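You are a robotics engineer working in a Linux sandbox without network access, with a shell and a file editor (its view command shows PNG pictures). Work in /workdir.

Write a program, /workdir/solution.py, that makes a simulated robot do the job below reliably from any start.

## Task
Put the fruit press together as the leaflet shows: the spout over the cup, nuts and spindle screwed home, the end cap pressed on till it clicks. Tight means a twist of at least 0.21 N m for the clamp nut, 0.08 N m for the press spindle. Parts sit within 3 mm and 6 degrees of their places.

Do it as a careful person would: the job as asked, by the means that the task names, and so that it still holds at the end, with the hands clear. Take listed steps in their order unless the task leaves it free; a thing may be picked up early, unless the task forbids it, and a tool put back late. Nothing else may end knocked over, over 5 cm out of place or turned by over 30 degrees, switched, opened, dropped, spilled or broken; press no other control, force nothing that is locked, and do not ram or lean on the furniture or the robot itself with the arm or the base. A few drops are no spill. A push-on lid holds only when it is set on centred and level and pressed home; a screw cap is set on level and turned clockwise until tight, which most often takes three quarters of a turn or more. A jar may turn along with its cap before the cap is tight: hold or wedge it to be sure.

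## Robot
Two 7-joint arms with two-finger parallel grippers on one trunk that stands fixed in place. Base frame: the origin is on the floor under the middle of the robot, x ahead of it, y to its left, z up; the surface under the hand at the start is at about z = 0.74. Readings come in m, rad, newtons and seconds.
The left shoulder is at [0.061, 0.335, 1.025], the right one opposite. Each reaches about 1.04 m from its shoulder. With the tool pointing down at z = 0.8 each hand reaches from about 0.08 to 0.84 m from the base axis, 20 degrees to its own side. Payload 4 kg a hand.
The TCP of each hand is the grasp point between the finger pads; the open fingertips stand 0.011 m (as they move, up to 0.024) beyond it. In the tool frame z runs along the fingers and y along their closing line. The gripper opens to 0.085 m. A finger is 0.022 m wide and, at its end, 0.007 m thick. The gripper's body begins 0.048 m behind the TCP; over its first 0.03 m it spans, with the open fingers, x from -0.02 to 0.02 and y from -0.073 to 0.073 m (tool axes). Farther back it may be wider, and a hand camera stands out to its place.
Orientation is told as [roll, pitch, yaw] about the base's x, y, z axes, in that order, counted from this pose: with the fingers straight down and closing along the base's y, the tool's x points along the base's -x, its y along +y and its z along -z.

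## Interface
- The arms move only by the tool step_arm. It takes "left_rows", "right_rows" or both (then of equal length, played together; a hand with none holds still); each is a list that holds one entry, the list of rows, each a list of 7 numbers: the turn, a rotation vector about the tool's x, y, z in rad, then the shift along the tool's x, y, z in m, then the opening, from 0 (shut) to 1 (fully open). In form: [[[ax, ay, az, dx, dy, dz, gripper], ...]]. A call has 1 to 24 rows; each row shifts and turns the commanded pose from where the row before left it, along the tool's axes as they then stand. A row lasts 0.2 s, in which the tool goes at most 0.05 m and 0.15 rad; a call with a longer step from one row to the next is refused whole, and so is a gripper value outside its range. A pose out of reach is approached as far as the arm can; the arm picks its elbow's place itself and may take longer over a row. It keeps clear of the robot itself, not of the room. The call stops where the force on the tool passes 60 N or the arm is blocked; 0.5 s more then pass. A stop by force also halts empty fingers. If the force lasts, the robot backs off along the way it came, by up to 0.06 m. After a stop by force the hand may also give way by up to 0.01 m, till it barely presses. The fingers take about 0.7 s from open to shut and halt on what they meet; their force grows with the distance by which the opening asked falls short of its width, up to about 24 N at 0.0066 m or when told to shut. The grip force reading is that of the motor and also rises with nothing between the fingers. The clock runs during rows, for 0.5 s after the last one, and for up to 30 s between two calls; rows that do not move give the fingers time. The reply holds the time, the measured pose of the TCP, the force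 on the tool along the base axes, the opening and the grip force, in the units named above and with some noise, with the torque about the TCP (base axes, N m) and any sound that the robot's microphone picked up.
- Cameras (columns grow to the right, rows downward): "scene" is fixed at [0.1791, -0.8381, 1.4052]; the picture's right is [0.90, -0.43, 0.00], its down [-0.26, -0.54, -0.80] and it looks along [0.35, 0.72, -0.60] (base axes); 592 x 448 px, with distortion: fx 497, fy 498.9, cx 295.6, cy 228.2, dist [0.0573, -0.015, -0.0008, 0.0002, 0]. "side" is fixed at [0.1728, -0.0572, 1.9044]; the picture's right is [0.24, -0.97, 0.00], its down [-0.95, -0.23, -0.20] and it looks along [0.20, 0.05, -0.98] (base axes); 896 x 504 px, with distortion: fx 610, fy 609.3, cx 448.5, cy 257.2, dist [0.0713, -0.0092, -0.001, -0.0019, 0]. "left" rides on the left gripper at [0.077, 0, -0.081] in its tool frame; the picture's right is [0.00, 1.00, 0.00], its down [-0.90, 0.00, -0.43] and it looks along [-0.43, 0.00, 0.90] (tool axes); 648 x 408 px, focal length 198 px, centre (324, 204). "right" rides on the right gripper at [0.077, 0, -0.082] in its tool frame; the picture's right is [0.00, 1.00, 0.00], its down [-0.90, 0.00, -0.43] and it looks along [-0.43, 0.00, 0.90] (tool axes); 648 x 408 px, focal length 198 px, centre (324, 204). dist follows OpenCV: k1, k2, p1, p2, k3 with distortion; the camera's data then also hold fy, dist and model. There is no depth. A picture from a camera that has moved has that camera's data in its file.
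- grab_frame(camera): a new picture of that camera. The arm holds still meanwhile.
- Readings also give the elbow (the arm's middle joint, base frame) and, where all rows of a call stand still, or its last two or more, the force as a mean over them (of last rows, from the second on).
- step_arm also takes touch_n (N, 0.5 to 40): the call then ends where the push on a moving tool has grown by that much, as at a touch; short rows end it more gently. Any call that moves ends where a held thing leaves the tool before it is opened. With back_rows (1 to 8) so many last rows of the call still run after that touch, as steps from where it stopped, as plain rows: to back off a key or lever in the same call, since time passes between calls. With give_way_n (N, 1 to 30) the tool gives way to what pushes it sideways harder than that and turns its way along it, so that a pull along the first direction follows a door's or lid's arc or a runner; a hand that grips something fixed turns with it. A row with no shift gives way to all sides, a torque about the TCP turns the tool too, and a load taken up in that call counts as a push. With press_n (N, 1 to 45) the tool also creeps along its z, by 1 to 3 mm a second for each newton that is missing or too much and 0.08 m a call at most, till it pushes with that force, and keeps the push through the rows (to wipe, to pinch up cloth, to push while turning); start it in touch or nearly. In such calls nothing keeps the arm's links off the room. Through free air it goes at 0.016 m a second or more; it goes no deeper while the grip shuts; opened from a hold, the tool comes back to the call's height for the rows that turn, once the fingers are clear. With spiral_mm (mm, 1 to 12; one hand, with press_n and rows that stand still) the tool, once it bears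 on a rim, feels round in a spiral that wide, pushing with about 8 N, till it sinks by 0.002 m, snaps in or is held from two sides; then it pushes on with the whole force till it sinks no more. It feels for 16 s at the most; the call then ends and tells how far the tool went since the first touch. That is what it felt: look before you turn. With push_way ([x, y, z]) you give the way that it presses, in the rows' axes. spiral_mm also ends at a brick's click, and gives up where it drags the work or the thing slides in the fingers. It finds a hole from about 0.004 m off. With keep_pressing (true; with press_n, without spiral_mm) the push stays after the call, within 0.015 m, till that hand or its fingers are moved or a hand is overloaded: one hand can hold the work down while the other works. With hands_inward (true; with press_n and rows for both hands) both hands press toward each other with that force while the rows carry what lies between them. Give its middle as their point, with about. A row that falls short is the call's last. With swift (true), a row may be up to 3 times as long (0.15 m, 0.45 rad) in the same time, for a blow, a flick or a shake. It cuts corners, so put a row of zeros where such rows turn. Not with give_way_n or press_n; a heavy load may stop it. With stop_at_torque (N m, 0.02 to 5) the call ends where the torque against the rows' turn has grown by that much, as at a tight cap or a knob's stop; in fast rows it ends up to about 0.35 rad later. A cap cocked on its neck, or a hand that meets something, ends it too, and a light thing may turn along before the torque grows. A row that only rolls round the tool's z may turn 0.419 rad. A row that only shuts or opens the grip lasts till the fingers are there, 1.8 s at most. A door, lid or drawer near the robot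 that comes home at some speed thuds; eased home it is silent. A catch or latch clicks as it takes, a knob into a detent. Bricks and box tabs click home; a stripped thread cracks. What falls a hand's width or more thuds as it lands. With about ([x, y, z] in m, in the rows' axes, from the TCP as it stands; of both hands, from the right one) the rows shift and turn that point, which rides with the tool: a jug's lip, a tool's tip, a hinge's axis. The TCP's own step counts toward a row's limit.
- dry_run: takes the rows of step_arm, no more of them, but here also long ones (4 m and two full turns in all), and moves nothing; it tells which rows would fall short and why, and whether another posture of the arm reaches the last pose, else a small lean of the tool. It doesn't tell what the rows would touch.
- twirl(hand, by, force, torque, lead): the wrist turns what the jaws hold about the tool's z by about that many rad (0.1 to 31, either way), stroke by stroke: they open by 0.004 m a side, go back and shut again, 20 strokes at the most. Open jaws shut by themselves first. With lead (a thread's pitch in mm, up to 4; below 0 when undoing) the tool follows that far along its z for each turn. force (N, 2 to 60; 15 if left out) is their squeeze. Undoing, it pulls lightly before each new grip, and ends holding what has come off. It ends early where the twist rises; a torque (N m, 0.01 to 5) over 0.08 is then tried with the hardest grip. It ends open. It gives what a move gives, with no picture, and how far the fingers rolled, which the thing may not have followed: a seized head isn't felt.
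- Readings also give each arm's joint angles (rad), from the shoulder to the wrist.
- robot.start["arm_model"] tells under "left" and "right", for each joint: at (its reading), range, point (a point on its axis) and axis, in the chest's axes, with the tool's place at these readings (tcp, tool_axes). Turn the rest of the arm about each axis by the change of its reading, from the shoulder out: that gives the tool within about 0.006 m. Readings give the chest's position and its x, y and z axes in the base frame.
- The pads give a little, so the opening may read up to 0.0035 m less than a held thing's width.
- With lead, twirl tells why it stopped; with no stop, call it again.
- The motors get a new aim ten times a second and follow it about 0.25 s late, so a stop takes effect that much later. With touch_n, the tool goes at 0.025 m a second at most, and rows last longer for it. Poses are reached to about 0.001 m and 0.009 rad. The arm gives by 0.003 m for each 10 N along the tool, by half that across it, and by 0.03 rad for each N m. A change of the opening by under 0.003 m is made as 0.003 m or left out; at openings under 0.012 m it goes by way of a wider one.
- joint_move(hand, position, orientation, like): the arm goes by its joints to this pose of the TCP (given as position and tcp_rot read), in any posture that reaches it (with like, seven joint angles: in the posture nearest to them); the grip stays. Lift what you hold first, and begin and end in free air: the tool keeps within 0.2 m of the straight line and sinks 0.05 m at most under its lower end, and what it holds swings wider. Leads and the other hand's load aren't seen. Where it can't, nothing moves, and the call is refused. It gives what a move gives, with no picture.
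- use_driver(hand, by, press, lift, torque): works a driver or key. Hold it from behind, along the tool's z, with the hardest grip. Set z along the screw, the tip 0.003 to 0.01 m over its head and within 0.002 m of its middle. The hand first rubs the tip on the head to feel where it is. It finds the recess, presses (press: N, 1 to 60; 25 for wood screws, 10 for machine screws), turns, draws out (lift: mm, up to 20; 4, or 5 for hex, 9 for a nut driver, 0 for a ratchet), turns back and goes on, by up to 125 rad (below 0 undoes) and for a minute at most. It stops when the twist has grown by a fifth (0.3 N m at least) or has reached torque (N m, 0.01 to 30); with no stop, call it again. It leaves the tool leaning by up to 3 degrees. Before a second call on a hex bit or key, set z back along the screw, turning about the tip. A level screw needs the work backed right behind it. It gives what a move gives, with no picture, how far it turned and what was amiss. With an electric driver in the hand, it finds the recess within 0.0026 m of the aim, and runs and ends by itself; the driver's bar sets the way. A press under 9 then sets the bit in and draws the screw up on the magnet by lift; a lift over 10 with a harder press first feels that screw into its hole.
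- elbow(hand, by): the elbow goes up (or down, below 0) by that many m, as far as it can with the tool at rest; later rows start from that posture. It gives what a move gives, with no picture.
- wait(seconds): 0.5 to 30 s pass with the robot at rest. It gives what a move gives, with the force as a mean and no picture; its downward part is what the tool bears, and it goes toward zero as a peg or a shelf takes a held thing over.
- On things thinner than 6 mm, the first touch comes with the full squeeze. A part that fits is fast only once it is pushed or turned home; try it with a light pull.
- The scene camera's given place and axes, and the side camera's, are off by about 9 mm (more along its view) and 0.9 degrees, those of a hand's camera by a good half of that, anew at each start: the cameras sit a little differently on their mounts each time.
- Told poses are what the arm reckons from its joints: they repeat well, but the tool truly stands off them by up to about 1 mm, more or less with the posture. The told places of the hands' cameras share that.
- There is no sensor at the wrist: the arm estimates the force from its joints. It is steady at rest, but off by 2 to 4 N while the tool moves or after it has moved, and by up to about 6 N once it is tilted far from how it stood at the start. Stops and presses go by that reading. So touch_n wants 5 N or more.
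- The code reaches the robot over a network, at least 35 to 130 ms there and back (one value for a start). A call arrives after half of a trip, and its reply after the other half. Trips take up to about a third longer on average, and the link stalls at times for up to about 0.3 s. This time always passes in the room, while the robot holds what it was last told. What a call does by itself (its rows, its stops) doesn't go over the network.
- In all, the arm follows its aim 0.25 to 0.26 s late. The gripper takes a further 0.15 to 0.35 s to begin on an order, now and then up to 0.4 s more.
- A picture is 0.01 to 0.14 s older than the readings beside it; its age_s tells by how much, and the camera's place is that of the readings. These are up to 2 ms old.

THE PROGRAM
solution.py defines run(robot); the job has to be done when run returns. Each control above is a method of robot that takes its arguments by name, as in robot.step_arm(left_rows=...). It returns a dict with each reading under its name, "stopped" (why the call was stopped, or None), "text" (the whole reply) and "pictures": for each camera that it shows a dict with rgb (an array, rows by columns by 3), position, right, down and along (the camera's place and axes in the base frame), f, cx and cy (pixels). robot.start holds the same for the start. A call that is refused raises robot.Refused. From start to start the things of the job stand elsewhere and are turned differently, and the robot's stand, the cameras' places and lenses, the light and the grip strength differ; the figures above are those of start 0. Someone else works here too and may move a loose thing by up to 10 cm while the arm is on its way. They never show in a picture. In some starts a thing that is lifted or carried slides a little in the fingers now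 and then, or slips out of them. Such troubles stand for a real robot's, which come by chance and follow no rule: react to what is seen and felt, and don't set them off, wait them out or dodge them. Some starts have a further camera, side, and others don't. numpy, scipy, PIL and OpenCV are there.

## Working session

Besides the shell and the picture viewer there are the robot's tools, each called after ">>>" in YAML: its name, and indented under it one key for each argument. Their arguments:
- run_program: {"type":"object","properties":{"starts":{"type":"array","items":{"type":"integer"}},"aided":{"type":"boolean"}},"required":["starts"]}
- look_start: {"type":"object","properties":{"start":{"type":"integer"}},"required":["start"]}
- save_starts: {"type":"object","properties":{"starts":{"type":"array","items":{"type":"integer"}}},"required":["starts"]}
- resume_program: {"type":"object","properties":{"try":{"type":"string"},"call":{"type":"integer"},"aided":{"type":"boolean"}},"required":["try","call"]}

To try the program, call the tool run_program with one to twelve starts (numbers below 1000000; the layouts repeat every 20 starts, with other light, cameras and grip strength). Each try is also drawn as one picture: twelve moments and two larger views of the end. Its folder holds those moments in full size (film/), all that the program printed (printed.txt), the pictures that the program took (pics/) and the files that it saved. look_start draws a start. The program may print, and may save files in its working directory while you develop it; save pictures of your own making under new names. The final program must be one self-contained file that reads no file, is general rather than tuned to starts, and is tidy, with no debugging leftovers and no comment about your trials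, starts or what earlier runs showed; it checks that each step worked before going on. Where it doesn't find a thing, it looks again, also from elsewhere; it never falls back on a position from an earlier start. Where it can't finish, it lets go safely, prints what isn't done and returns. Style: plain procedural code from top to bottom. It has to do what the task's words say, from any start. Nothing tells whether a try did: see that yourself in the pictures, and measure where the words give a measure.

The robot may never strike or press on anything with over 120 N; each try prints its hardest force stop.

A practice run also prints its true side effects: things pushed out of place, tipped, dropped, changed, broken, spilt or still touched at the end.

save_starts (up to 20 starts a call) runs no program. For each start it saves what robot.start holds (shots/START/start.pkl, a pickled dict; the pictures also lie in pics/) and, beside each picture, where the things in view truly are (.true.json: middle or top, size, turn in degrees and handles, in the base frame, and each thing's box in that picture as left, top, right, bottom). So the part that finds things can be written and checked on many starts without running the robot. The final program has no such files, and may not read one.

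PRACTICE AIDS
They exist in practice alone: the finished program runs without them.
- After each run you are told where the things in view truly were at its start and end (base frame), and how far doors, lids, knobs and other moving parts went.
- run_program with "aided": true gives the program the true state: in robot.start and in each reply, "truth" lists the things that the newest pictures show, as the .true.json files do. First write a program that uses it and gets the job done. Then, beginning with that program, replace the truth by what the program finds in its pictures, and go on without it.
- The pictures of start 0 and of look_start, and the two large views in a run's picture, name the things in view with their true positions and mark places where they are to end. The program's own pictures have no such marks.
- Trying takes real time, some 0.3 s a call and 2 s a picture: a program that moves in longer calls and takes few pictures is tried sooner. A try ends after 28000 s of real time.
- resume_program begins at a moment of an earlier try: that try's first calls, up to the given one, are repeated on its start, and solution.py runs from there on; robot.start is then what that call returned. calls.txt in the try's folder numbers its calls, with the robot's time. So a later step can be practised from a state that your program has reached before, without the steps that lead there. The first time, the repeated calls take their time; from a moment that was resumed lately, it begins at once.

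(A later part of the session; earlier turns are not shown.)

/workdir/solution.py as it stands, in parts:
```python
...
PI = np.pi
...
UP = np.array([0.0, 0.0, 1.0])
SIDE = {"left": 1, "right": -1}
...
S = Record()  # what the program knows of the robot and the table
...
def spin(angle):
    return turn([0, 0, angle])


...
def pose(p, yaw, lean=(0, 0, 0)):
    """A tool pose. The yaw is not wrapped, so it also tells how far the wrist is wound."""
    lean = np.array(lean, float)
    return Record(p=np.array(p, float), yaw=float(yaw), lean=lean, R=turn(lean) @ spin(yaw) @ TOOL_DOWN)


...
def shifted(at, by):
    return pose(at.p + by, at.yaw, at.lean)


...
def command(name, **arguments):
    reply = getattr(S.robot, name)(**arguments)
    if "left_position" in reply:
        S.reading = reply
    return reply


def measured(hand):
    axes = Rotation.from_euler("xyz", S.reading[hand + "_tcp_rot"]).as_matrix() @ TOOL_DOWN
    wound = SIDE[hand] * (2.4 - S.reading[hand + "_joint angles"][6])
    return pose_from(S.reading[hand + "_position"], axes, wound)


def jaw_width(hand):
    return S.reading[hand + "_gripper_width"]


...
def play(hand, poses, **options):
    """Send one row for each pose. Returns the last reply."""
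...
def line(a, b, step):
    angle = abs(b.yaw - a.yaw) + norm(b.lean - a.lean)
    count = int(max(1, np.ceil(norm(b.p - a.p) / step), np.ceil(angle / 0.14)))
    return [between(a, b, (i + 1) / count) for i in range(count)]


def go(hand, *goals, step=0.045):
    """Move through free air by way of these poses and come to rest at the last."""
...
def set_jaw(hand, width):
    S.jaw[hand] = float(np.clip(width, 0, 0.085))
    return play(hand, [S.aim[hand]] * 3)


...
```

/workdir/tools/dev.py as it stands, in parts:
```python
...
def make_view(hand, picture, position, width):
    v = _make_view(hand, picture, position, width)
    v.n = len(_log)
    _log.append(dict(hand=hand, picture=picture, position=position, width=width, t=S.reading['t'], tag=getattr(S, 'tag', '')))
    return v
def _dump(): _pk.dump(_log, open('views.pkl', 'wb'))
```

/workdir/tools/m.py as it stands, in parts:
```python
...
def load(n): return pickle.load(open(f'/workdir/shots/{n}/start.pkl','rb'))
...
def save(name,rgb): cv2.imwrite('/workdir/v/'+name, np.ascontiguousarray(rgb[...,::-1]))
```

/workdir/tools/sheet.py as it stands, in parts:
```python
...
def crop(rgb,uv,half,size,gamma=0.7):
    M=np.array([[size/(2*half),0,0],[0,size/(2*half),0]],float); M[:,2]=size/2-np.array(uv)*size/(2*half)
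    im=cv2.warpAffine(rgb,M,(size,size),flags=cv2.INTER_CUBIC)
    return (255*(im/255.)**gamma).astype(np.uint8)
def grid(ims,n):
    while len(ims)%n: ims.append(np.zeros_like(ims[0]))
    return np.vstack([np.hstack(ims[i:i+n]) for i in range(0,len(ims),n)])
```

```bash
cd /workdir; cat tools/dev.py /tmp/x.py tools/m.py tools/ba.py tools/geo.py tools/sheet.py; head -60 v/all.txt
```

```text
# ---- development hooks
import pickle as _pk, time as _tm
_log = []
_make_view = make_view
def make_view(hand, picture, position, width):
    v = _make_view(hand, picture, position, width)
    v.n = len(_log)
    _log.append(dict(hand=hand, picture=picture, position=position, width=width, t=S.reading['t'], tag=getattr(S, 'tag', '')))
    return v
def _dump(): _pk.dump(_log, open('views.pkl', 'wb'))
def survey_poses(hand):
    s = SIDE[hand]
    stops = [(0.39, 0.50, 0.98, 0.6, 0), (0.40, 0.30, 0.98, 0.3, 0), (0.40, 0.10, 0.98, 0, 0), (0.44, 0.08, 1.04, 0, -0.5),
             (0.56, 0.06, 1.04, 0, 0), (0.60, 0.26, 1.04, 0.2, 0), (0.60, 0.48, 1.04, 0.4, 0), (0.56, 0.36, 1.04, PI, 0),
             (0.48, 0.16, 1.04, PI, 0), (0.46, 0.08, 1.04, PI, -0.5), (0.44, 0.12, 1.04, PI / 2, -0.3)]
    return [pose([x, 0.06 + s * y, z], s * yaw, [0, lean, 0]) for x, y, z, yaw, lean in stops]
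def park(hand):
    s = SIDE[hand]
    home = pose([0.36, s * 0.62, 1.08], s * PI / 2)
    go(hand, shifted(S.aim[hand], UP * max(0, 1.08 - S.aim[hand].p[2])))
    try:
        command("joint_move", hand=hand, position=home.p.tolist(), orientation=[0, 0, home.yaw], like=[-0.76, 0.26, 0, 1.45, 0, 1.43, 2.33])
    except S.robot.Refused as e:
        print('refused', e)
    S.aim[hand] = measured(hand)
    go(hand, home)
    print(S.reading[hand + '_joint angles'])
def run(robot):
    S.robot, S.reading = robot, robot.start
    S.aim = {h: measured(h) for h in SIDE}; S.jaw = {h: 0.085 for h in SIDE}; S.seat = {h: np.zeros(6) for h in SIDE}
    try:
        for h in SIDE: park(h)
        for h in SIDE:
            for q in survey_poses(h):
                go(h, q); snap(h)
            print(S.reading[h + '_joint angles']); park(h)
    except Trouble as e: print(e, S.reading['text'][-400:])
    _dump()
import pickle, json, numpy as np, cv2
def load(n): return pickle.load(open(f'/workdir/shots/{n}/start.pkl','rb'))
def truth(n): return json.load(open(f'/workdir/shots/{n}/pics/000_right.true.json'))['things']
def save(name,rgb): cv2.imwrite('/workdir/v/'+name, np.ascontiguousarray(rgb[...,::-1]))
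import sys; sys.path.insert(0,'/workdir/tools')
from sheet import *
from scipy.spatial.transform import Rotation as Rot
from scipy.optimize import least_squares
np.set_printoptions(suppress=True,linewidth=200)
a=np.arcsin(0.4308)
C0=np.array([[0,-np.cos(a),-np.sin(a)],[1,0,0],[0,-np.sin(a),np.cos(a)]])
c0=np.array([0.077,0,-0.082]); F=198.4; CX,CY=323.5,203.5
def toolpose(p):
    pic=p['pic']; C=np.stack([pic['right'],pic['down'],pic['along']],1)
    return p['pose'][0], Rot.from_matrix(C@C0.T).as_matrix()
def cam(p,m):
    t,R=p.setdefault('tp',toolpose(p)) if 'tp' not in p else p['tp']
    return t+R@(c0+m[:3]), R@Rot.from_rotvec(m[3:6]).as_matrix()@C0
def project(c,C,X,f=F):
    d=(X-c)@C; return d[...,:2]/d[...,2:]*f+[CX,CY]
def rays(C,uv,f=F):
    d=np.c_[(uv-[CX,CY])/f,np.ones(len(uv))]@C.T; return d/np.linalg.norm(d,axis=1)[:,None]
def feats(p,ctr):
    c,C=cam(p,np.zeros(6)); g=cv2.cvtColor(p['pic']['rgb'],cv2.COLOR_RGB2GRAY)
    out=[];des=[]
    sift=cv2.SIFT_create(1500,contrastThreshold=0.02,enable_precise_upscale=True)
    for O,A,B in ((np.array([ctr[0]-0.3,ctr[1]-0.5,0.75]),np.array([1,0,0.]),np.array([0,1.,0])),(np.array([ctr[0]+0.13,ctr[1]-0.5,0.70]),np.array([0.5,0,0.86]),np.array([0,1.,0]))):
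        n=500 if A[2]==0 else 350
        gi,gj=np.mgrid[0:n,0:1000]; X=O+gi[...,None]*1e-3*A+gj[...,None]*1e-3*B
        uv=project(c,C,X).astype(np.float32); z=(X-c)@C[:,2]
        im=cv2.remap(g,uv[...,0],uv[...,1],cv2.INTER_CUBIC)
        ok=(z>0.02)&(uv[...,0]>4)&(uv[...,0]<644)&(uv[...,1]>4)&(uv[...,1]<np.where(abs(uv[...,0]-324)<60,330,225))
        k,d=sift.detectAndCompute(im,ok.astype(np.uint8))
        if not k: continue
        k=np.array([q.pt for q in k if True]); 
        out.append(project(c,C,O+k[:,1:]*1e-3*A+k[:,:1]*1e-3*B)); des.append(d)
    return np.vstack(out),np.vstack(des)
def pairs(P,ctr):
    Fe=[feats(p,ctr) for p in P]; M=[]
    for i in range(len(P)):
        for j in range(i):
            ci,Ci=cam(P[i],np.zeros(6)); cj,Cj=cam(P[j],np.zeros(6))
            if np.linalg.norm(ci-cj)<0.04: continue
            mm=cv2.BFMatcher().knnMatch(Fe[i][1],Fe[j][1],k=2)
            mm=[x for x,y in mm if x.distance<0.7*y.distance]
            if len(mm)>5: M.append((i,j,Fe[i][0][[x.queryIdx for x in mm]],Fe[j][0][[x.trainIdx for x in mm]]))
    return M
def resid(m,P,M):
    cs=[cam(p,m) for p in P]; out=[]
    for i,j,u,v in M:
        a=rays(cs[i][1],u); b=rays(cs[j][1],v); t=cs[j][0]-cs[i][0]; t=t/np.linalg.norm(t)
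        na=np.cross(t,a); nb=np.cross(t,b)
        out.append(F*np.sum(na*b,1)/np.sqrt(np.sum(na*na,1)+np.sum(nb*nb,1)))
    return np.concatenate(out)
def solve(P,M):
    m=np.zeros(6)
    for s in (5,1.5,0.4): m=least_squares(resid,m,args=(P,M),loss='cauchy',f_scale=s,x_scale=0.001).x
    r=resid(m,P,M); return m,r
if __name__=='__main__':
    A=pickle.load(open('runs/004_start2/pics.pkl','rb')); res={}
    for h in ('right','left'):
        P=[p for p in A if p['hand']==h]; M=pairs(P,(0.443,0.144))
        m,r=solve(P,M); print(h,np.round(m*1e3,2),len(r),np.median(abs(r))); res[h]=m
        for k in range(4):
            m,r=solve(P,[x for x in M if x[0]%4!=k and x[1]%4!=k]); print('  ',np.round(m*1e3,2),len(r),np.median(abs(r)))
    pickle.dump(res,open('v/cal2.pkl','wb'))
from ba import *
from scipy.ndimage import map_coordinates
from scipy.optimize import minimize
def prep(P,cal):
    for p in P:
        p['c'],p['C']=cam(p,cal[p['hand']])
        im=np.sqrt(p['pic']['rgb'].astype(np.float32)); im=cv2.GaussianBlur(im,(0,0),0.6)
        p['g']=np.dstack([cv2.Scharr(im,-1,1,0)/32,cv2.Scharr(im,-1,0,1)/32])
def edge(p,X,Tn):
    sh=X.shape[:-1]; X=X.reshape(-1,3); Tn=Tn.reshape(-1,3)
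    uv=project(p['c'],p['C'],X); t=project(p['c'],p['C'],X+1e-4*Tn)-uv; t/=np.linalg.norm(t,axis=1)[:,None]+1e-12
    g=np.stack([map_coordinates(p['g'][...,k],uv.T[::-1],order=1) for k in range(6)],1)
    gn=g[:,:3]*t[:,1:]-g[:,3:]*t[:,:1]; gt=g[:,:3]*t[:,:1]+g[:,3:]*t[:,1:]
    ok=(uv[:,0]>2)&(uv[:,0]<645)&(uv[:,1]>2)&(uv[:,1]<np.where(abs(uv[:,0]-324)<55,330,230))&((X-p['c'])@p['C'][:,2]>0.01)
    return (np.sqrt(np.linalg.norm(gn,axis=1)+.02)-np.sqrt(np.linalg.norm(gt,axis=1)+.02)).reshape(sh),ok.reshape(sh)
th=np.linspace(0,2*np.pi,72,endpoint=False); U=np.c_[np.cos(th),np.sin(th),0*th]; V=np.c_[-np.sin(th),np.cos(th),0*th]
def near(P,X,d): 
    out=[]
    for p in P:
        uv=project(p['c'],p['C'],np.array(X))
        if np.linalg.norm(p['c']-X)<d and 0<uv[0]<648 and 0<uv[1]<260 and (X-p['c'])@p['C'][:,2]>0: out.append(p)
    return out
def ring(P,x,y,r,z):
    r=np.asarray(r)[...,None,None]; z=np.asarray(z)[...,None,None]
    X=np.array([x,y,0])+r*U+z*np.array([0,0,1.]); s=0;n=0
    for p in P:
        e,ok=edge(p,X,np.broadcast_to(V,X.shape)); s=s+(e*ok).sum(-1); n=n+ok.sum(-1)
    return s/np.maximum(n,1)
def fitring(P,x,y,r,z):
    f=lambda v:-ring(P,*(v*1e-3)); v=np.array([x,y,r,z])*1e3
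    o=minimize(f,v,method='Nelder-Mead',options=dict(initial_simplex=np.vstack([v,v+np.eye(4)*0.8]),xatol=0.02,fatol=1e-5)); return np.round(o.x,2),round(-o.fun,3)
import sys; sys.path.insert(0,'/workdir/tools')
from m import *
def proj(pic,X):
    d=np.array(X)-pic['position']; z=d@pic['along']
    return np.stack([pic['cx']+pic['f']*(d@pic['right'])/z, pic['cy']+pic['f']*(d@pic['down'])/z],-1)
def crop(rgb,uv,half,size,gamma=0.7):
    M=np.array([[size/(2*half),0,0],[0,size/(2*half),0]],float); M[:,2]=size/2-np.array(uv)*size/(2*half)
    im=cv2.warpAffine(rgb,M,(size,size),flags=cv2.INTER_CUBIC)
    return (255*(im/255.)**gamma).astype(np.uint8)
def grid(ims,n):
    while len(ims)%n: ims.append(np.zeros_like(ims[0]))
    return np.vstack([np.hstack(ims[i:i+n]) for i in range(0,len(ims),n)])
--- 0 ['scene', 'right', 'left', 'side'] [0.4457, 0.1132, 1.0665] [0.439, -0.3198, 1.0652] [0.0, -0.0001, 1.0247] {'scene': ((448, 592, 3), 497.0), 'right': ((408, 648, 3), 198.4), 'left': ((408, 648, 3), 198.4), 'side': ((504, 896, 3), 610.0)}
    press base      [0.494, 0.021, 0.837] [0.21, 0.19, 0.195] 0.0 0 [0.74, 0.935]
    juice cup       [0.533, -0.388, 0.768] [0.052, 0.051, 0.036] 88.0 0 [0.75, 0.786]
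    juice tray      [0.572, 0.449, 0.763] [0.112, 0.14, 0.028] -4.0 9 [0.738, 0.789]
    press basket    [0.435, 0.264, 0.777] [0.084, 0.084, 0.055] -97.0 0 [0.75, 0.805]
    strainer disc   [0.407, 0.467, 0.756] [0.076, 0.076, 0.02] 173.0 10 [0.739, 0.773]
    plunger         [0.44, 0.373, 0.785] [0.075, 0.075, 0.07] 90.0 0 [0.75, 0.82]
    yoke bar        [0.609, -0.288, 0.758] [0.196, 0.034, 0.016] -92.0 0 [0.75, 0.766]
    hand wheel      [0.37, -0.301, 0.756] [0.057, 0.057, 0.012] -23.0 0 [0.75, 0.762]
    spacer sleeve   [0.583, -0.476, 0.77] [0.022, 0.022, 0.06] 154.0 0 [0.74, 0.8]
    thick washer    [0.355, -0.221, 0.752] [0.024, 0.024, 0.008] 8.0 51 [0.739, 0.765]
    spacer sleeve   [0.538, -0.241, 0.78] [0.022, 0.022, 0.06] 88.0 0 [0.75, 0.81]
    thick washer    [0.47, -0.239, 0.754] [0.024, 0.024, 0.008] 88.0 0 [0.75, 0.758]
    press spindle   [0.536, -0.311, 0.787] [0.028, 0.028, 0.073] 88.0 0 [0.751, 0.823]
    end cap         [0.442, -0.285, 0.759] [0.018, 0.018, 0.018] 163.0 0 [0.75, 0.768]
    clamp nut       [0.386, -0.441, 0.749] [0.032, 0.032, 0.019] -122.0 0 [0.74, 0.759]
    clamp nut       [0.586, -0.136, 0.751] [0.032, 0.032, 0.019] -130.0 12 [0.737, 0.765]
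--- 1 ['scene', 'right', 'left', 'side'] [0.5408, -0.0498, 1.0735] [0.4642, -0.4214, 1.0137] [-0.0001, -0.0, 1.0247] {'scene': ((448, 592, 3), 595.9), 'right': ((408, 648, 3), 198.4), 'left': ((408, 648, 3), 198.4), 'side': ((504, 896, 3), 617.9)}
    press base      [0.483, -0.027, 0.837] [0.21, 0.19, 0.195] -2.0 0 [0.74, 0.935]
    juice cup       [0.485, -0.442, 0.768] [0.052, 0.051, 0.036] -14.0 0 [0.75, 0.786]
    juice tray      [0.596, 0.308, 0.764] [0.112, 0.14, 0.028] 73.0 0 [0.75, 0.778]
    press basket    [0.557, 0.153, 0.777] [0.084, 0.084, 0.055] -160.0 0 [0.75, 0.805]
    strainer disc   [0.326, 0.136, 0.76] [0.076, 0.076, 0.02] 92.0 0 [0.75, 0.77]
    plunger         [0.351, 0.291, 0.785] [0.075, 0.075, 0.07] 52.0 0 [0.75, 0.82]
    yoke bar        [0.579, -0.393, 0.758] [0.196, 0.034, 0.016] 88.0 0 [0.75, 0.766]
    hand wheel      [0.46, -0.558, 0.746] [0.057, 0.057, 0.012] -143.0 0 [0.74, 0.752]
    spacer sleeve   [0.478, -0.242, 0.78] [0.022, 0.022, 0.06] 178.0 0 [0.75, 0.81]
    thick washer    [0.316, -0.433, 0.749] [0.024, 0.024, 0.008] 29.0 33 [0.737, 0.761]
    spacer sleeve   [0.501, -0.302, 0.78] [0.022, 0.022, 0.06] -156.0 0 [0.75, 0.81]
    thick washer    [0.454, -0.301, 0.754] [0.024, 0.024, 0.008] 110.0 0 [0.75, 0.758]
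    press spindle   [0.501, -0.352, 0.787] [0.028, 0.028, 0.073] 92.0 0 [0.751, 0.823]
    end cap         [0.402, -0.33, 0.759] [0.018, 0.018, 0.018] -163.0 0 [0.75, 0.768]
    clamp nut       [0.576, -0.214, 0.759] [0.032, 0.032, 0.019] -68.0 0 [0.75, 0.769]
    clamp nut       [0.28, -0.359, 0.749] [0.032, 0.032, 0.019] -97.0 0 [0.74, 0.759]
--- 2 ['scene', 'right', 'left', 'side'] [0.4093, 0.2096, 1.0982] [0.5333, -0.1042, 1.003] [0.0, 0.0, 1.0248] {'scene': ((448, 592, 3), 404.9), 'right': ((408, 648, 3), 198.4), 'left': ((408, 648, 3), 198.4), 'side': ((504, 896, 3), 675.6)}
    press base      [0.443, 0.144, 0.837] [0.21, 0.19, 0.195] -89.0 0 [0.74, 0.935]
    juice cup       [0.438, -0.242, 0.768] [0.052, 0.051, 0.036] 90.0 0 [0.75, 0.786]
    juice tray      [0.473, 0.58, 0.764] [0.112, 0.14, 0.028] -130.0 0 [0.75, 0.778]
    press basket    [0.498, 0.413, 0.777] [0.084, 0.084, 0.055] 113.0 0 [0.75, 0.805]
    strainer disc   [0.334, 0.417, 0.76] [0.076, 0.076, 0.02] 86.0 0 [0.75, 0.77]
    plunger         [0.309, 0.525, 0.785] [0.075, 0.075, 0.07] 7.0 0 [0.75, 0.82]
    yoke bar        [0.51, -0.14, 0.758] [0.196, 0.034, 0.016] -90.0 0 [0.75, 0.766]
    hand wheel      [0.385, -0.366, 0.746] [0.057, 0.057, 0.012] 174.0 0 [0.74, 0.752]
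    spacer sleeve   [0.272, 0.226, 0.77] [0.022, 0.022, 0.06] -11.0 0 [0.74, 0.8]
    thick washer    [0.301, 0.285, 0.744] [0.024, 0.024, 0.008] 169.0 0 [0.74, 0.748]
    spacer sleeve   [0.438, -0.095, 0.78] [0.022, 0.022, 0.06] 90.0 0 [0.75, 0.81]
    thick washer    [0.378, -0.086, 0.754] [0.024, 0.024, 0.008] 81.0 0 [0.75, 0.758]
    press spindle   [0.454, -0.135, 0.764] [0.028, 0.028, 0.073] -49.0 90 [0.75, 0.778]
    end cap         [0.399, -0.189, 0.759] [0.018, 0.018, 0.018] 35.0 0 [0.75, 0.768]
    clamp nut       [0.283, -0.167, 0.759] [0.032, 0.032, 0.019] 170.0 0 [0.75, 0.769]
    clamp nut       [0.235, -0.229, 0.749] [0.032, 0.032, 0.019] 14.0 0 [0.74, 0.759]
--- 3 ['scene', 'right', 'left', 'side'] [0.4985, 0.2137, 1.0251] [0.5026, -0.2914, 1.0213] [0.0001, -0.0001, 1.0246] {'scene': ((448, 592, 3), 484.4), 'right': ((408, 648, 3), 198.4), 'left': ((408, 648, 3), 198.4), 'side': ((504, 896, 3), 516.2)}
    press base      [0.545, 0.045, 0.837] [0.21, 0.19, 0.195] -96.0 0 [0.74, 0.935]
    juice cup       [0.539, -0.336, 0.768] [0.052, 0.051, 0.036] 90.0 0 [0.75, 0.786]
    juice tray      [0.647, 0.427, 0.762] [0.112, 0.14, 0.028] 172.0 12 [0.736, 0.789]
    press basket    [0.6, 0.275, 0.777] [0.084, 0.084, 0.055] 102.0 0 [0.75, 0.805]
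    strainer disc   [0.423, 0.302, 0.76] [0.076, 0.076, 0.02] 69.0 0 [0.75, 0.77]
    plunger         [0.408, 0.45, 0.785] [0.075, 0.075, 0.07] 49.0 0 [0.75, 0.82]
    yoke bar        [0.607, -0.273, 0.758] [0.196, 0.034, 0.016] 97.0 0 [0.75, 0.766]
    hand wheel      [0.357, -0.341, 0.756] [0.057, 0.057, 0.012] -93.0 21 [0.739, 0.772]
```

View /workdir/start0/pics/000_side.png

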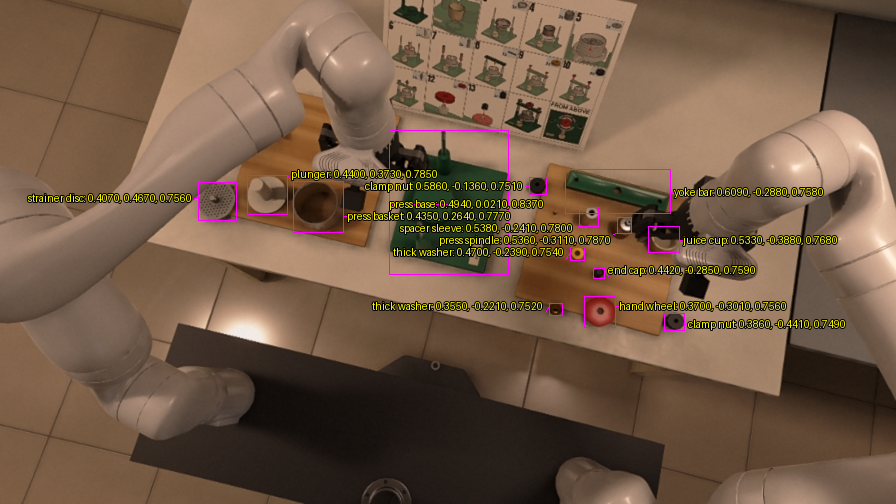

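```bash
cd /workdir; python3 -c "
import json
d=json.load(open('shots/2/pics/000_right.true.json'))
print(d.keys())
for k,v in d.items():
    if k!='things': print(k,v)
for t in d['things'][:3]+d['things'][12:13]: print(t)
"; cat runs/006_start0/printed.txt | head -30; ls runs/006_start0 runs/006_start0/film
```

```text
dict_keys(['time_s', 'things'])
time_s 0.0
{'name': 'press base', 'centre': [0.443, 0.144, 0.837], 'size': [0.21, 0.19, 0.195], 'yaw': -89.0, 'tilt': 0, 'foot_top_z': [0.74, 0.935], 'box': [411, 15, 648, 164]}
{'name': 'juice cup', 'centre': [0.438, -0.242, 0.768], 'size': [0.052, 0.051, 0.036], 'yaw': 90.0, 'tilt': 0, 'foot_top_z': [0.75, 0.786], 'box': [206, 73, 251, 116]}
{'name': 'juice tray', 'centre': [0.473, 0.58, 0.764], 'size': [0.112, 0.14, 0.028], 'yaw': -130.0, 'tilt': 0, 'foot_top_z': [0.75, 0.778]}
{'name': 'press spindle', 'centre': [0.454, -0.135, 0.764], 'size': [0.028, 0.028, 0.073], 'yaw': -49.0, 'tilt': 90, 'foot_top_z': [0.75, 0.778], 'box': [288, 88, 326, 127]}
real 57.90744662284851
runs/006_start0:
calls.txt
film
film.png
pics
printed.txt
solution.py
views.pkl

runs/006_start0/film:
00_0s.png
01_6s.png
02_12s.png
03_18s.png
04_26s.png
05_34s.png
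06_40s.png
07_46s.png
08_51s.png
09_57s.png
10_64s.png
11_68s.png
```

```bash
cd /workdir; cat > tools/exp.py <<'EOF'

# ---- experiment helpers
import json
def park(hand):
    s = SIDE[hand]
    home = pose([0.36, s * 0.62, 1.08], s * PI / 2)
    go(hand, shifted(S.aim[hand], UP * max(0, 1.08 - S.aim[hand].p[2])))
    command("joint_move", hand=hand, position=home.p.tolist(), orientation=[0, 0, home.yaw], like=[-0.76, 0.26, 0, 1.45, 0, 1.43, 2.33])
    S.aim[hand] = measured(hand)
    go(hand, home)
def init(robot):
    S.robot, S.reading = robot, robot.start
    S.aim = {h: measured(h) for h in SIDE}; S.jaw = {h: min(0.085, jaw_width(h)) for h in SIDE}; S.seat = {h: np.zeros(6) for h in SIDE}
def TR(n):
    out = {}
    for t in json.load(open(f'/workdir/shots/{n}/pics/000_right.true.json'))['things']: out.setdefault(t['name'], []).append(t)
    return out
def say(hand, tag):
    r = S.reading
    print(f"{tag}: t={r['t']:.0f} p={np.round(np.array(r[hand+'_position'])*1e3,1)} yaw={np.degrees(measured(hand).yaw):.1f} F={r[hand+'_ft_force']} T={r[hand+'_torque']} w={r[hand+'_gripper_width']} g={r[hand+'_gripper_force']} stop={r['stopped']}", {k: v for k, v in r.items() if not k.startswith(('left_', 'right_', 'chest')) and k not in ('t', 'text', 'stopped', 'pictures', 'truth') and 'joints allow' not in k})
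def look(hand, tag, name=None):
    S.tag = tag
    r = command("grab_frame", camera=hand)
    make_view(hand, r["pictures"][hand], S.reading[hand + "_position"], jaw_width(hand))
    if name and 'truth' in r:
        for t in r['truth']:
            if name in t['name']: print('   truth', t['name'], t['centre'], t['yaw'], t['tilt'], t['foot_top_z'])
def at_z(q, z): return pose([q.p[0], q.p[1], z], q.yaw, q.lean)
def pick(hand, p, yaw, opening, shut, tag, zs=1.0):
    q = pose(p, yaw); S.jaw[hand] = opening
    go(hand, at_z(S.aim[hand], zs), at_z(q, zs), at_z(q, q.p[2] + 0.08)); look(hand, tag + ' above', tag)
    go(hand, q, step=0.02); say(hand, tag + ' down')
    set_jaw(hand, shut); say(hand, tag + ' shut'); look(hand, tag + ' shut', tag)
    go(hand, at_z(q, zs)); say(hand, tag + ' up'); look(hand, tag + ' held', tag)
def touch(hand, depth, n=6, step=0.002, **o):
    a = S.aim[hand]
    return play(hand, line(a, shifted(a, -UP * depth), step), touch_n=n, **o)
def put(hand, p, yaw, above, opening, tag, zs=1.0, step=0.002, release=True):
    q = pose(p, yaw)
    go(hand, at_z(q, zs), at_z(q, q.p[2] + above)); say(hand, tag + ' over'); look(hand, tag + ' over', tag)
    touch(hand, above + 0.006, step=step); say(hand, tag + ' touch'); print('   expected z', p[2]); look(hand, tag + ' touch', tag)
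    if release: let_go(hand, opening, tag, zs)
def let_go(hand, opening, tag, zs=1.0):
    set_jaw(hand, opening); say(hand, tag + ' open')
    go(hand, at_z(S.aim[hand], zs)); look(hand, tag + ' placed', tag)
EOF
cat > /tmp/e1.py <<'EOF'
def run(robot):
    init(robot); T = TR(1)
    b = T['press base'][0]; by = np.radians(b['yaw']); B = spin(by); O = np.array(b['centre']) * [1, 1, 0] + B @ [0, 0.03, 0]
    W = lambda x, y, z: O + B @ [x, y, z]
    xy = lambda t, z: np.array([*t['centre'][:2], z])
    try:
        for h in SIDE: park(h)
        h = 'right'
        pick(h, xy(T['juice cup'][0], 0.782), -PI / 2, 0.075, 0.047, 'cup')
        put(h, W(0, -0.093, 0.784), -PI / 2 + by, 0.015, 0.066, 'cup')
        park(h); h = 'left'
        t = T['juice tray'][0]; ty = np.radians(t['yaw']); c = xy(t, 0.788) + spin(ty) @ [0, 0.014 + 0.0545, 0]
        pick(h, c, ty, 0.03, 0, 'tray')
        put(h, W(0, 0.0545, 0.788 - 0.75 + 0.787), by, 0.025, 0.02, 'tray')
        pick(h, xy(T['press basket'][0], 0.812) + [0, 0.0406, 0], 0, 0.03, 0, 'basket')
        put(h, W(0, 0.0406, 0.812 - 0.75 + 0.798), by, 0.03, 0.02, 'basket')
        pick(h, xy(T['strainer disc'][0], 0.781), 0.8, 0.035, 0, 'strainer')
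        put(h, W(0, 0, 0.781 - 0.75 + 0.80), 0.8, 0.065, 0.024, 'strainer', step=0.003)
        pick(h, xy(T['plunger'][0], 0.822), 0.8, 0.05, 0, 'plunger')
        put(h, W(0, 0, 0.822 - 0.75 + 0.804), 0.8, 0.06, 0.04, 'plunger', step=0.003)
        park(h)
    except Trouble as e: print(e, S.reading['text'][-400:])
    _dump()
EOF
cat src/*.py tools/dev.py tools/exp.py /tmp/e1.py > solution.py
```

```text
(no output)
```

>>> run_program:
  starts: [1]
  aided: true

```text
start 1: the program ran to its end; ended at 148 s after 91 calls; force stops 0; side effects: none; picture: runs/008_start1/film.png
truly, at the start (base frame, m): press base middle [0.483, -0.027, 0.837], turned -2.0 degrees; juice cup middle [0.485, -0.442, 0.768], turned -14.0 degrees; juice tray middle [0.596, 0.308, 0.764], turned 73.0 degrees; press basket middle [0.557, 0.153, 0.777], turned -160.0 degrees; strainer disc middle [0.326, 0.136, 0.76], turned 92.0 degrees; plunger middle [0.351, 0.291, 0.785], turned 52.0 degrees; yoke bar middle [0.579, -0.393, 0.758], turned 88.0 degrees; hand wheel middle [0.46, -0.558, 0.746], turned -143.0 degrees; spacer sleeve middle [0.478, -0.242, 0.78], turned 178.0 degrees; thick washer middle [0.316, -0.433, 0.749], turned 29.0 degrees; spacer sleeve middle [0.501, -0.302, 0.78], turned -156.0 degrees; thick washer middle [0.454, -0.301, 0.754], turned 110.0 degrees; press spindle middle [0.501, -0.352, 0.787], turned 92.0 degrees; end cap middle [0.402, -0.33, 0.759], turned -163.0 degrees; clamp nut middle [0.576, -0.214, 0.759], turned -68.0 degrees; clamp nut middle [0.28, -0.359, 0.749], turned -97.0 degrees
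truly, at the end (base frame, m): press base middle [0.483, -0.027, 0.837], turned -2.0 degrees; juice cup middle [0.481, -0.089, 0.773], turned -16.0 degrees; juice tray middle [0.484, -0.01, 0.802], turned -2.0 degrees; press basket middle [0.485, 0.003, 0.827], turned -162.0 degrees; strainer disc middle [0.484, 0.002, 0.81], turned 92.0 degrees; plunger middle [0.353, 0.289, 0.785], turned 47.0 degrees; yoke bar middle [0.579, -0.393, 0.758], turned 88.0 degrees; hand wheel middle [0.46, -0.558, 0.746], turned -143.0 degrees; spacer sleeve middle [0.478, -0.242, 0.78], turned 178.0 degrees; thick washer middle [0.316, -0.433, 0.749], turned 29.0 degrees; spacer sleeve middle [0.501, -0.302, 0.78], turned -156.0 degrees; thick washer middle [0.454, -0.301, 0.754], turned 110.0 degrees; press spindle middle [0.501, -0.352, 0.787], turned 92.0 degrees; end cap middle [0.402, -0.33, 0.759], turned -163.0 degrees; clamp nut middle [0.576, -0.214, 0.759], turned -68.0 degrees; clamp nut middle [0.28, -0.359, 0.749], turned -97.0 degrees
98 p=[326.3 136.6 781.2] yaw=45.6 F=[-1.0, -2.0, 1.0] T=[0.15, -0.1, 0.06] w=0.0348 g=0.0 stop=None {}
strainer shut: t=99 p=[326.2 136.6 781. ] yaw=45.6 F=[-1.1, -2.0, 1.2] T=[0.15, -0.12, 0.06] w=0.014 g=42.2 stop=None {}
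   truth strainer disc [0.326, 0.136, 0.76] 92.0 0 [0.75, 0.77]
strainer up: t=101 p=[ 326.   135.4 1000.4] yaw=45.6 F=[-0.4, -1.0, -0.1] T=[-0.01, 0.01, 0.07] w=0.014 g=41.5 stop=None {}
   truth strainer disc [0.326, 0.135, 0.979] 92.0 0 [0.969, 0.989]
strainer over: t=104 p=[483.8   2.6 895.6] yaw=45.6 F=[0.1, -2.9, 0.2] T=[0.33, 0.06, 0.15] w=0.014 g=41.6 stop=None {}
   truth strainer disc [0.484, 0.002, 0.875] 92.0 0 [0.865, 0.885]
strainer touch: t=109 p=[484.3   2.7 831.5] yaw=45.6 F=[-0.8, -2.2, 0.5] T=[0.26, -0.08, 0.02] w=0.014 g=41.4 stop=stopped in row 23 (left hand): the force on the tool changed by as much as was asked; the commanded pose now lies on the row's line, as far along as the tool got {'stopped in row 23 (left hand)': "the force on the tool changed by as much as was asked; the commanded pose now lies on the row's line, as far along as the tool got"}
   expected z 0.8310000000000001
   truth strainer disc [0.484, 0.002, 0.811] 92.0 0 [0.801, 0.821]
strainer open: t=111 p=[484.7   2.  834. ] yaw=45.6 F=[-1.4, -0.3, 2.9] T=[-0.08, -0.31, 0.04] w=0.0236 g=0.0 stop=None {}
   truth strainer disc [0.484, 0.002, 0.81] 92.0 0 [0.8, 0.82]
   truth plunger [0.351, 0.291, 0.785] 52.0 0 [0.75, 0.82]
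plunger down: t=122 p=[350.6 291.3 821.9] yaw=45.8 F=[1.1, -2.2, 7.0] T=[0.06, 0.01, 0.08] w=0.0532 g=1.6 stop=None {}
plunger shut: t=128 p=[350.1 291.7 822.7] yaw=45.7 F=[-0.4, -1.1, 9.7] T=[0.14, 0.05, -0.06] w=0.0308 g=26.6 stop=None {}
   truth plunger [0.353, 0.289, 0.785] 47.0 0 [0.75, 0.82]
plunger up: t=130 p=[ 350.9  291.8 1000.1] yaw=45.8 F=[-0.7, -2.4, -0.7] T=[0.21, -0.08, -0.05] w=0.0308 g=27.1 stop=None {}
   truth plunger [0.353, 0.289, 0.785] 47.0 0 [0.75, 0.82]
plunger over: t=133 p=[483.4   3.3 936.8] yaw=45.7 F=[-0.9, -1.2, 0.8] T=[0.09, -0.12, 0.1] w=0.0308 g=26.2 stop=None {}
   truth plunger [0.353, 0.289, 0.785] 47.0 0 [0.75, 0.82]
plunger touch: t=139 p=[483.7   3.4 869.5] yaw=45.7 F=[-0.2, -1.0, 0.7] T=[0.07, 0.04, -0.02] w=0.0308 g=26.6 stop=None {}
   expected z 0.876
   truth plunger [0.353, 0.289, 0.785] 47.0 0 [0.75, 0.82]
plunger open: t=140 p=[483.7   3.4 869.8] yaw=45.7 F=[-0.1, -0.9, 0.7] T=[0.07, 0.04, -0.01] w=0.04 g=0.1 stop=None {}
   truth plunger [0.353, 0.289, 0.785] 47.0 0 [0.75, 0.82]
```

```bash
cd /workdir; sed -i "s/stop={r\['stopped'\]}\"/stop={(r['stopped'] or '')[:70]}\"/; s/if not k.startswith(('left_', 'right_', 'chest'))/if not k.startswith(('left_', 'right_', 'chest', 'stopped'))/" tools/exp.py; head -42 runs/008_start1/printed.txt | cut -c1-170
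cat > tools/show.py <<'EOF'
import sys; sys.path.insert(0,'/workdir/tools')
from sheet import *
# usage: show.py run out half size tag1 tag2 ...
L=pickle.load(open(f'/workdir/runs/{sys.argv[1]}/views.pkl','rb')); half=int(sys.argv[3]); size=int(sys.argv[4]); ims=[]
for i,v in enumerate(L):
    if any(t in v['tag'] or t==str(i) for t in sys.argv[5:]):
        im=crop(v['picture']['rgb'],(324,min(max(half,230),408-half)),half,size); cv2.putText(im,f"{i} {v['tag']}",(4,14),0,0.45,(255,255,0),1); ims.append(im)
save(sys.argv[2],grid(ims,max(1,1400//size)))
EOF
python3 tools/show.py 008_start1 a.png 170 280 above shut held over placed
```

```text
   truth juice cup [0.485, -0.442, 0.768] -14.0 0 [0.75, 0.786]
cup down: t=30 p=[ 484.8 -442.6  782. ] yaw=-90.0 F=[0.0, -0.3, 0.9] T=[0.19, 0.02, 0.09] w=0.0752 g=0.1 stop=None {}
cup shut: t=31 p=[ 484.8 -442.6  782.4] yaw=-90.0 F=[-0.1, -0.2, 0.9] T=[0.18, 0.01, 0.12] w=0.0504 g=20.1 stop=None {}
   truth juice cup [0.485, -0.442, 0.768] -14.0 0 [0.75, 0.786]
cup up: t=34 p=[ 484.8 -442.7  999.3] yaw=-90.0 F=[0.7, -0.6, -1.1] T=[0.17, 0.11, 0.08] w=0.0504 g=19.9 stop=None {}
   truth juice cup [0.485, -0.442, 0.985] -14.0 0 [0.967, 1.003]
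cup over: t=39 p=[481.1 -89.3 799.2] yaw=-92.3 F=[0.3, -0.4, -1.8] T=[0.02, 0.08, 0.15] w=0.0504 g=20.4 stop=None {}
   truth juice cup [0.481, -0.088, 0.785] -16.0 1 [0.767, 0.804]
cup touch: t=41 p=[481.  -89.9 787.7] yaw=-92.3 F=[0.5, -0.3, -0.8] T=[-0.02, 0.07, 0.07] w=0.0504 g=19.6 stop=stopped in row 8 (right hand): the force on the tool change
   expected z 0.784
   truth juice cup [0.481, -0.089, 0.773] -16.0 0 [0.755, 0.792]
cup open: t=43 p=[481.  -89.9 787.7] yaw=-92.3 F=[0.6, 0.0, -1.0] T=[-0.04, 0.07, 0.07] w=0.0664 g=0.0 stop=None {}
   truth juice cup [0.481, -0.089, 0.773] -16.0 0 [0.755, 0.791]
   truth juice tray [0.596, 0.308, 0.764] 73.0 0 [0.75, 0.778]
tray down: t=58 p=[530.4 328.7 787.8] yaw=72.5 F=[-1.0, -1.4, 1.3] T=[0.15, -0.09, 0.02] w=0.0304 g=0.1 stop=None {}
tray shut: t=60 p=[530.4 328.8 788.1] yaw=72.5 F=[-1.2, -1.9, 1.5] T=[0.19, -0.11, -0.03] w=0.002 g=36.0 stop=None {}
   truth juice tray [0.596, 0.308, 0.764] 73.0 0 [0.75, 0.778]
tray up: t=62 p=[ 530.9  328.5 1000.4] yaw=72.5 F=[-0.2, -1.2, -2.2] T=[-0.03, 0.03, 0.04] w=0.002 g=36.2 stop=None {}
   truth juice tray [0.596, 0.308, 0.975] 73.0 1 [0.961, 0.99]
tray over: t=66 p=[485.5  58.2 850.7] yaw=-2.1 F=[-0.3, -1.6, -1.4] T=[0.3, -0.06, 0.04] w=0.002 g=36.5 stop=None {}
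   truth juice tray [0.483, -0.009, 0.826] -2.0 0 [0.812, 0.841]
tray touch: t=70 p=[485.9  57.9 826.3] yaw=-2.1 F=[0.3, -2.7, 1.4] T=[0.32, -0.04, -0.03] w=0.002 g=36.7 stop=stopped in row 16 (left hand): the force on the tool changed
   expected z 0.8250000000000001
   truth juice tray [0.484, -0.01, 0.802] -2.0 0 [0.788, 0.816]
tray open: t=72 p=[485.9  57.9 826.4] yaw=-2.1 F=[-0.1, -1.7, 3.3] T=[0.23, -0.04, -0.04] w=0.02 g=0.1 stop=None {}
   truth juice tray [0.484, -0.01, 0.802] -2.0 0 [0.788, 0.816]
   truth press basket [0.557, 0.153, 0.777] -160.0 0 [0.75, 0.805]
basket down: t=78 p=[556.8 193.6 811.8] yaw=-0.2 F=[-0.3, -1.0, 0.1] T=[0.06, -0.01, 0.05] w=0.03 g=0.1 stop=None {}
basket shut: t=80 p=[556.9 193.6 811.9] yaw=-0.1 F=[-0.6, -0.9, 0.0] T=[0.11, -0.08, 0.06] w=0.0044 g=39.0 stop=None {}
   truth press basket [0.557, 0.154, 0.777] -160.0 0 [0.75, 0.805]
basket up: t=82 p=[ 556.5  193.8 1000.2] yaw=-0.2 F=[-0.9, -1.8, -0.3] T=[0.12, -0.12, 0.0] w=0.0044 g=38.5 stop=None {}
   truth press basket [0.556, 0.154, 0.966] -160.0 0 [0.938, 0.993]
basket over: t=84 p=[485.2  43.3 889.6] yaw=-1.9 F=[-0.3, -2.2, 1.0] T=[0.24, 0.0, 0.04] w=0.0044 g=38.7 stop=None {}
   truth press basket [0.484, 0.004, 0.855] -162.0 0 [0.828, 0.883]
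basket touch: t=89 p=[485.3  43.9 861.8] yaw=-1.9 F=[0.6, -1.5, 1.9] T=[0.16, 0.1, 0.06] w=0.0044 g=39.1 stop=stopped in row 18 (left hand): the force on the tool changed
   expected z 0.8600000000000001
   truth press basket [0.484, 0.004, 0.828] -161.0 0 [0.8, 0.855]
basket open: t=90 p=[485.3  43.9 861.8] yaw=-1.9 F=[0.5, -1.5, 1.8] T=[0.11, 0.12, 0.06] w=0.02 g=0.0 stop=None {}
   truth press basket [0.484, 0.004, 0.827] -161.0 0 [0.8, 0.855]
   truth strainer disc [0.326, 0.136, 0.76] 92.0 0 [0.75, 0.77]
strainer down: t=98 p=[326.3 136.6 781.2] yaw=45.6 F=[-1.0, -2.0, 1.0] T=[0.15, -0.1, 0.06] w=0.0348 g=0.0 stop=None {}
strainer shut: t=99 p=[326.2 136.6 781. ] yaw=45.6 F=[-1.1, -2.0, 1.2] T=[0.15, -0.12, 0.06] w=0.014 g=42.2 stop=None {}
```

View /workdir/v/a.png

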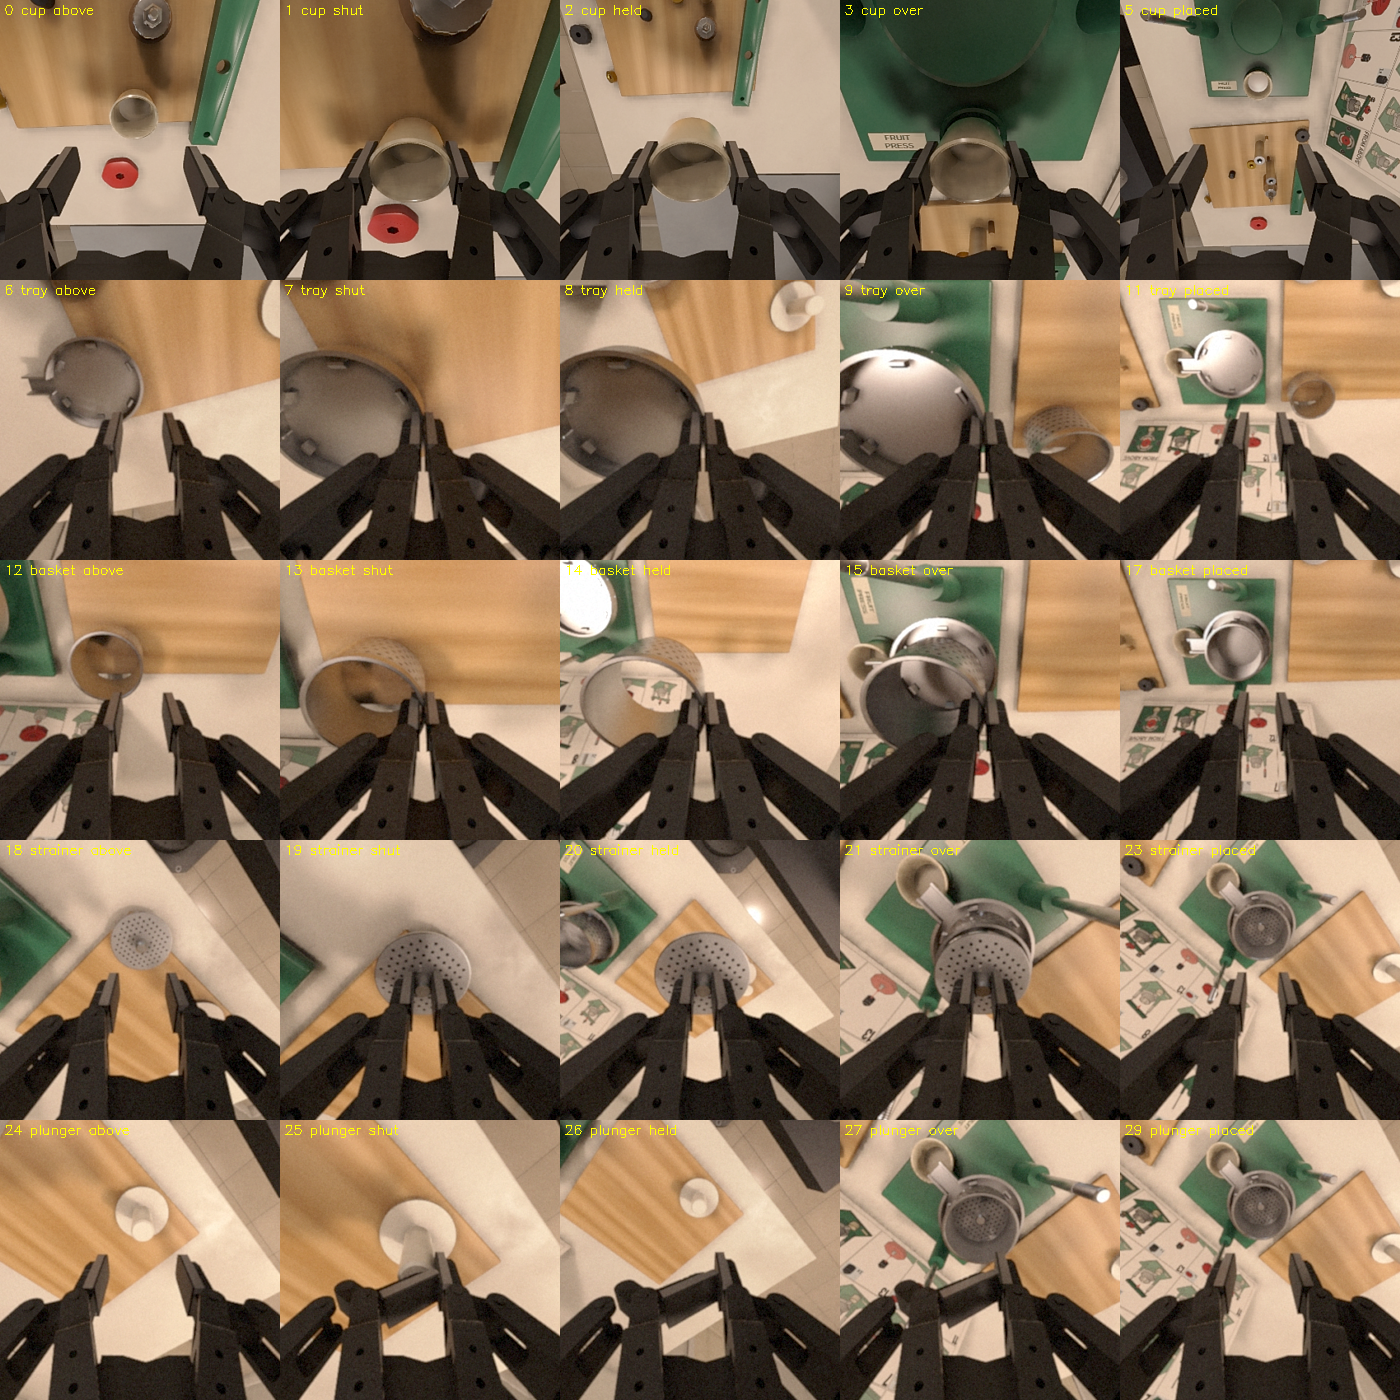

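```bash
cd /workdir; python3 - <<'EOF'
import sys; sys.path.insert(0,'tools')
from sheet import *
L=pickle.load(open('runs/008_start1/views.pkl','rb'))
ims=[crop(L[24]['picture']['rgb'],(324,175),50,460,1.6),crop(L[25]['picture']['rgb'],(324,215),80,460,1.2),crop(L[25]['picture']['rgb'],(324,260),150,460,0.5)]
save('a.png',grid(ims,3))
EOF
sed -n 70,80p runs/008_start1/calls.txt | cut -c1-250
```

```text
70 113.5 s step_arm
71 113.6 s grab_frame
72 117.2 s step_arm
73 118.2 s step_arm
74 118.3 s grab_frame
75 120.7 s step_arm
76 121.7 s step_arm
77 127.7 s step_arm
78 127.8 s grab_frame
79 129.4 s step_arm
80 130.4 s step_arm
```

View /workdir/v/a.png

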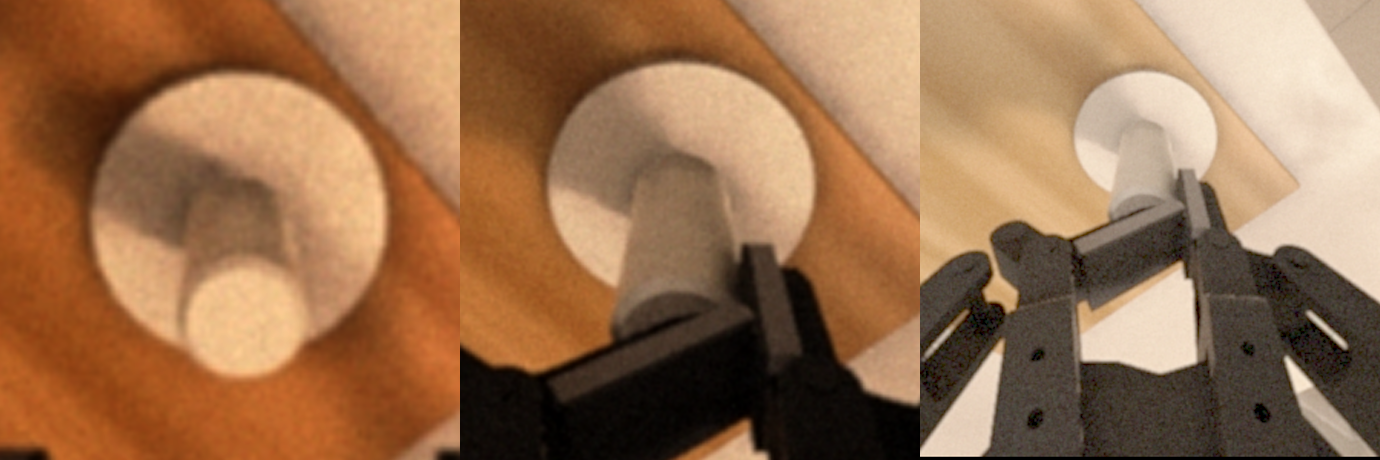

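```bash
cd /workdir; python3 - <<'EOF'
import sys; sys.path.insert(0,'tools')
from sheet import *
L=pickle.load(open('runs/008_start1/views.pkl','rb'))
ims=[crop(L[i]['picture']['rgb'],(324,280),110,345,0.5) for i in (18,22,23,24,26,28,29,17)]
save('a.png',grid(ims,4))
print([(i,L[i]['width'],L[i]['t']) for i in (18,22,23,24,26,28,29,17)])
EOF
grep -n "plunger" runs/008_start1/printed.txt | head -3
```

```text
[(18, 0.0348, 95.8), (22, 0.014, 109.2), (23, 0.0236, 113.5), (24, 0.0504, 118.2), (26, 0.0308, 130.4), (28, 0.0308, 138.7), (29, 0.04, 141.8), (17, 0.02, 92.1)]
53:   truth plunger [0.351, 0.291, 0.785] 52.0 0 [0.75, 0.82]
54:plunger down: t=122 p=[350.6 291.3 821.9] yaw=45.8 F=[1.1, -2.2, 7.0] T=[0.06, 0.01, 0.08] w=0.0532 g=1.6 stop=None {}
55:plunger shut: t=128 p=[350.1 291.7 822.7] yaw=45.7 F=[-0.4, -1.1, 9.7] T=[0.14, 0.05, -0.06] w=0.0308 g=26.6 stop=None {}
```

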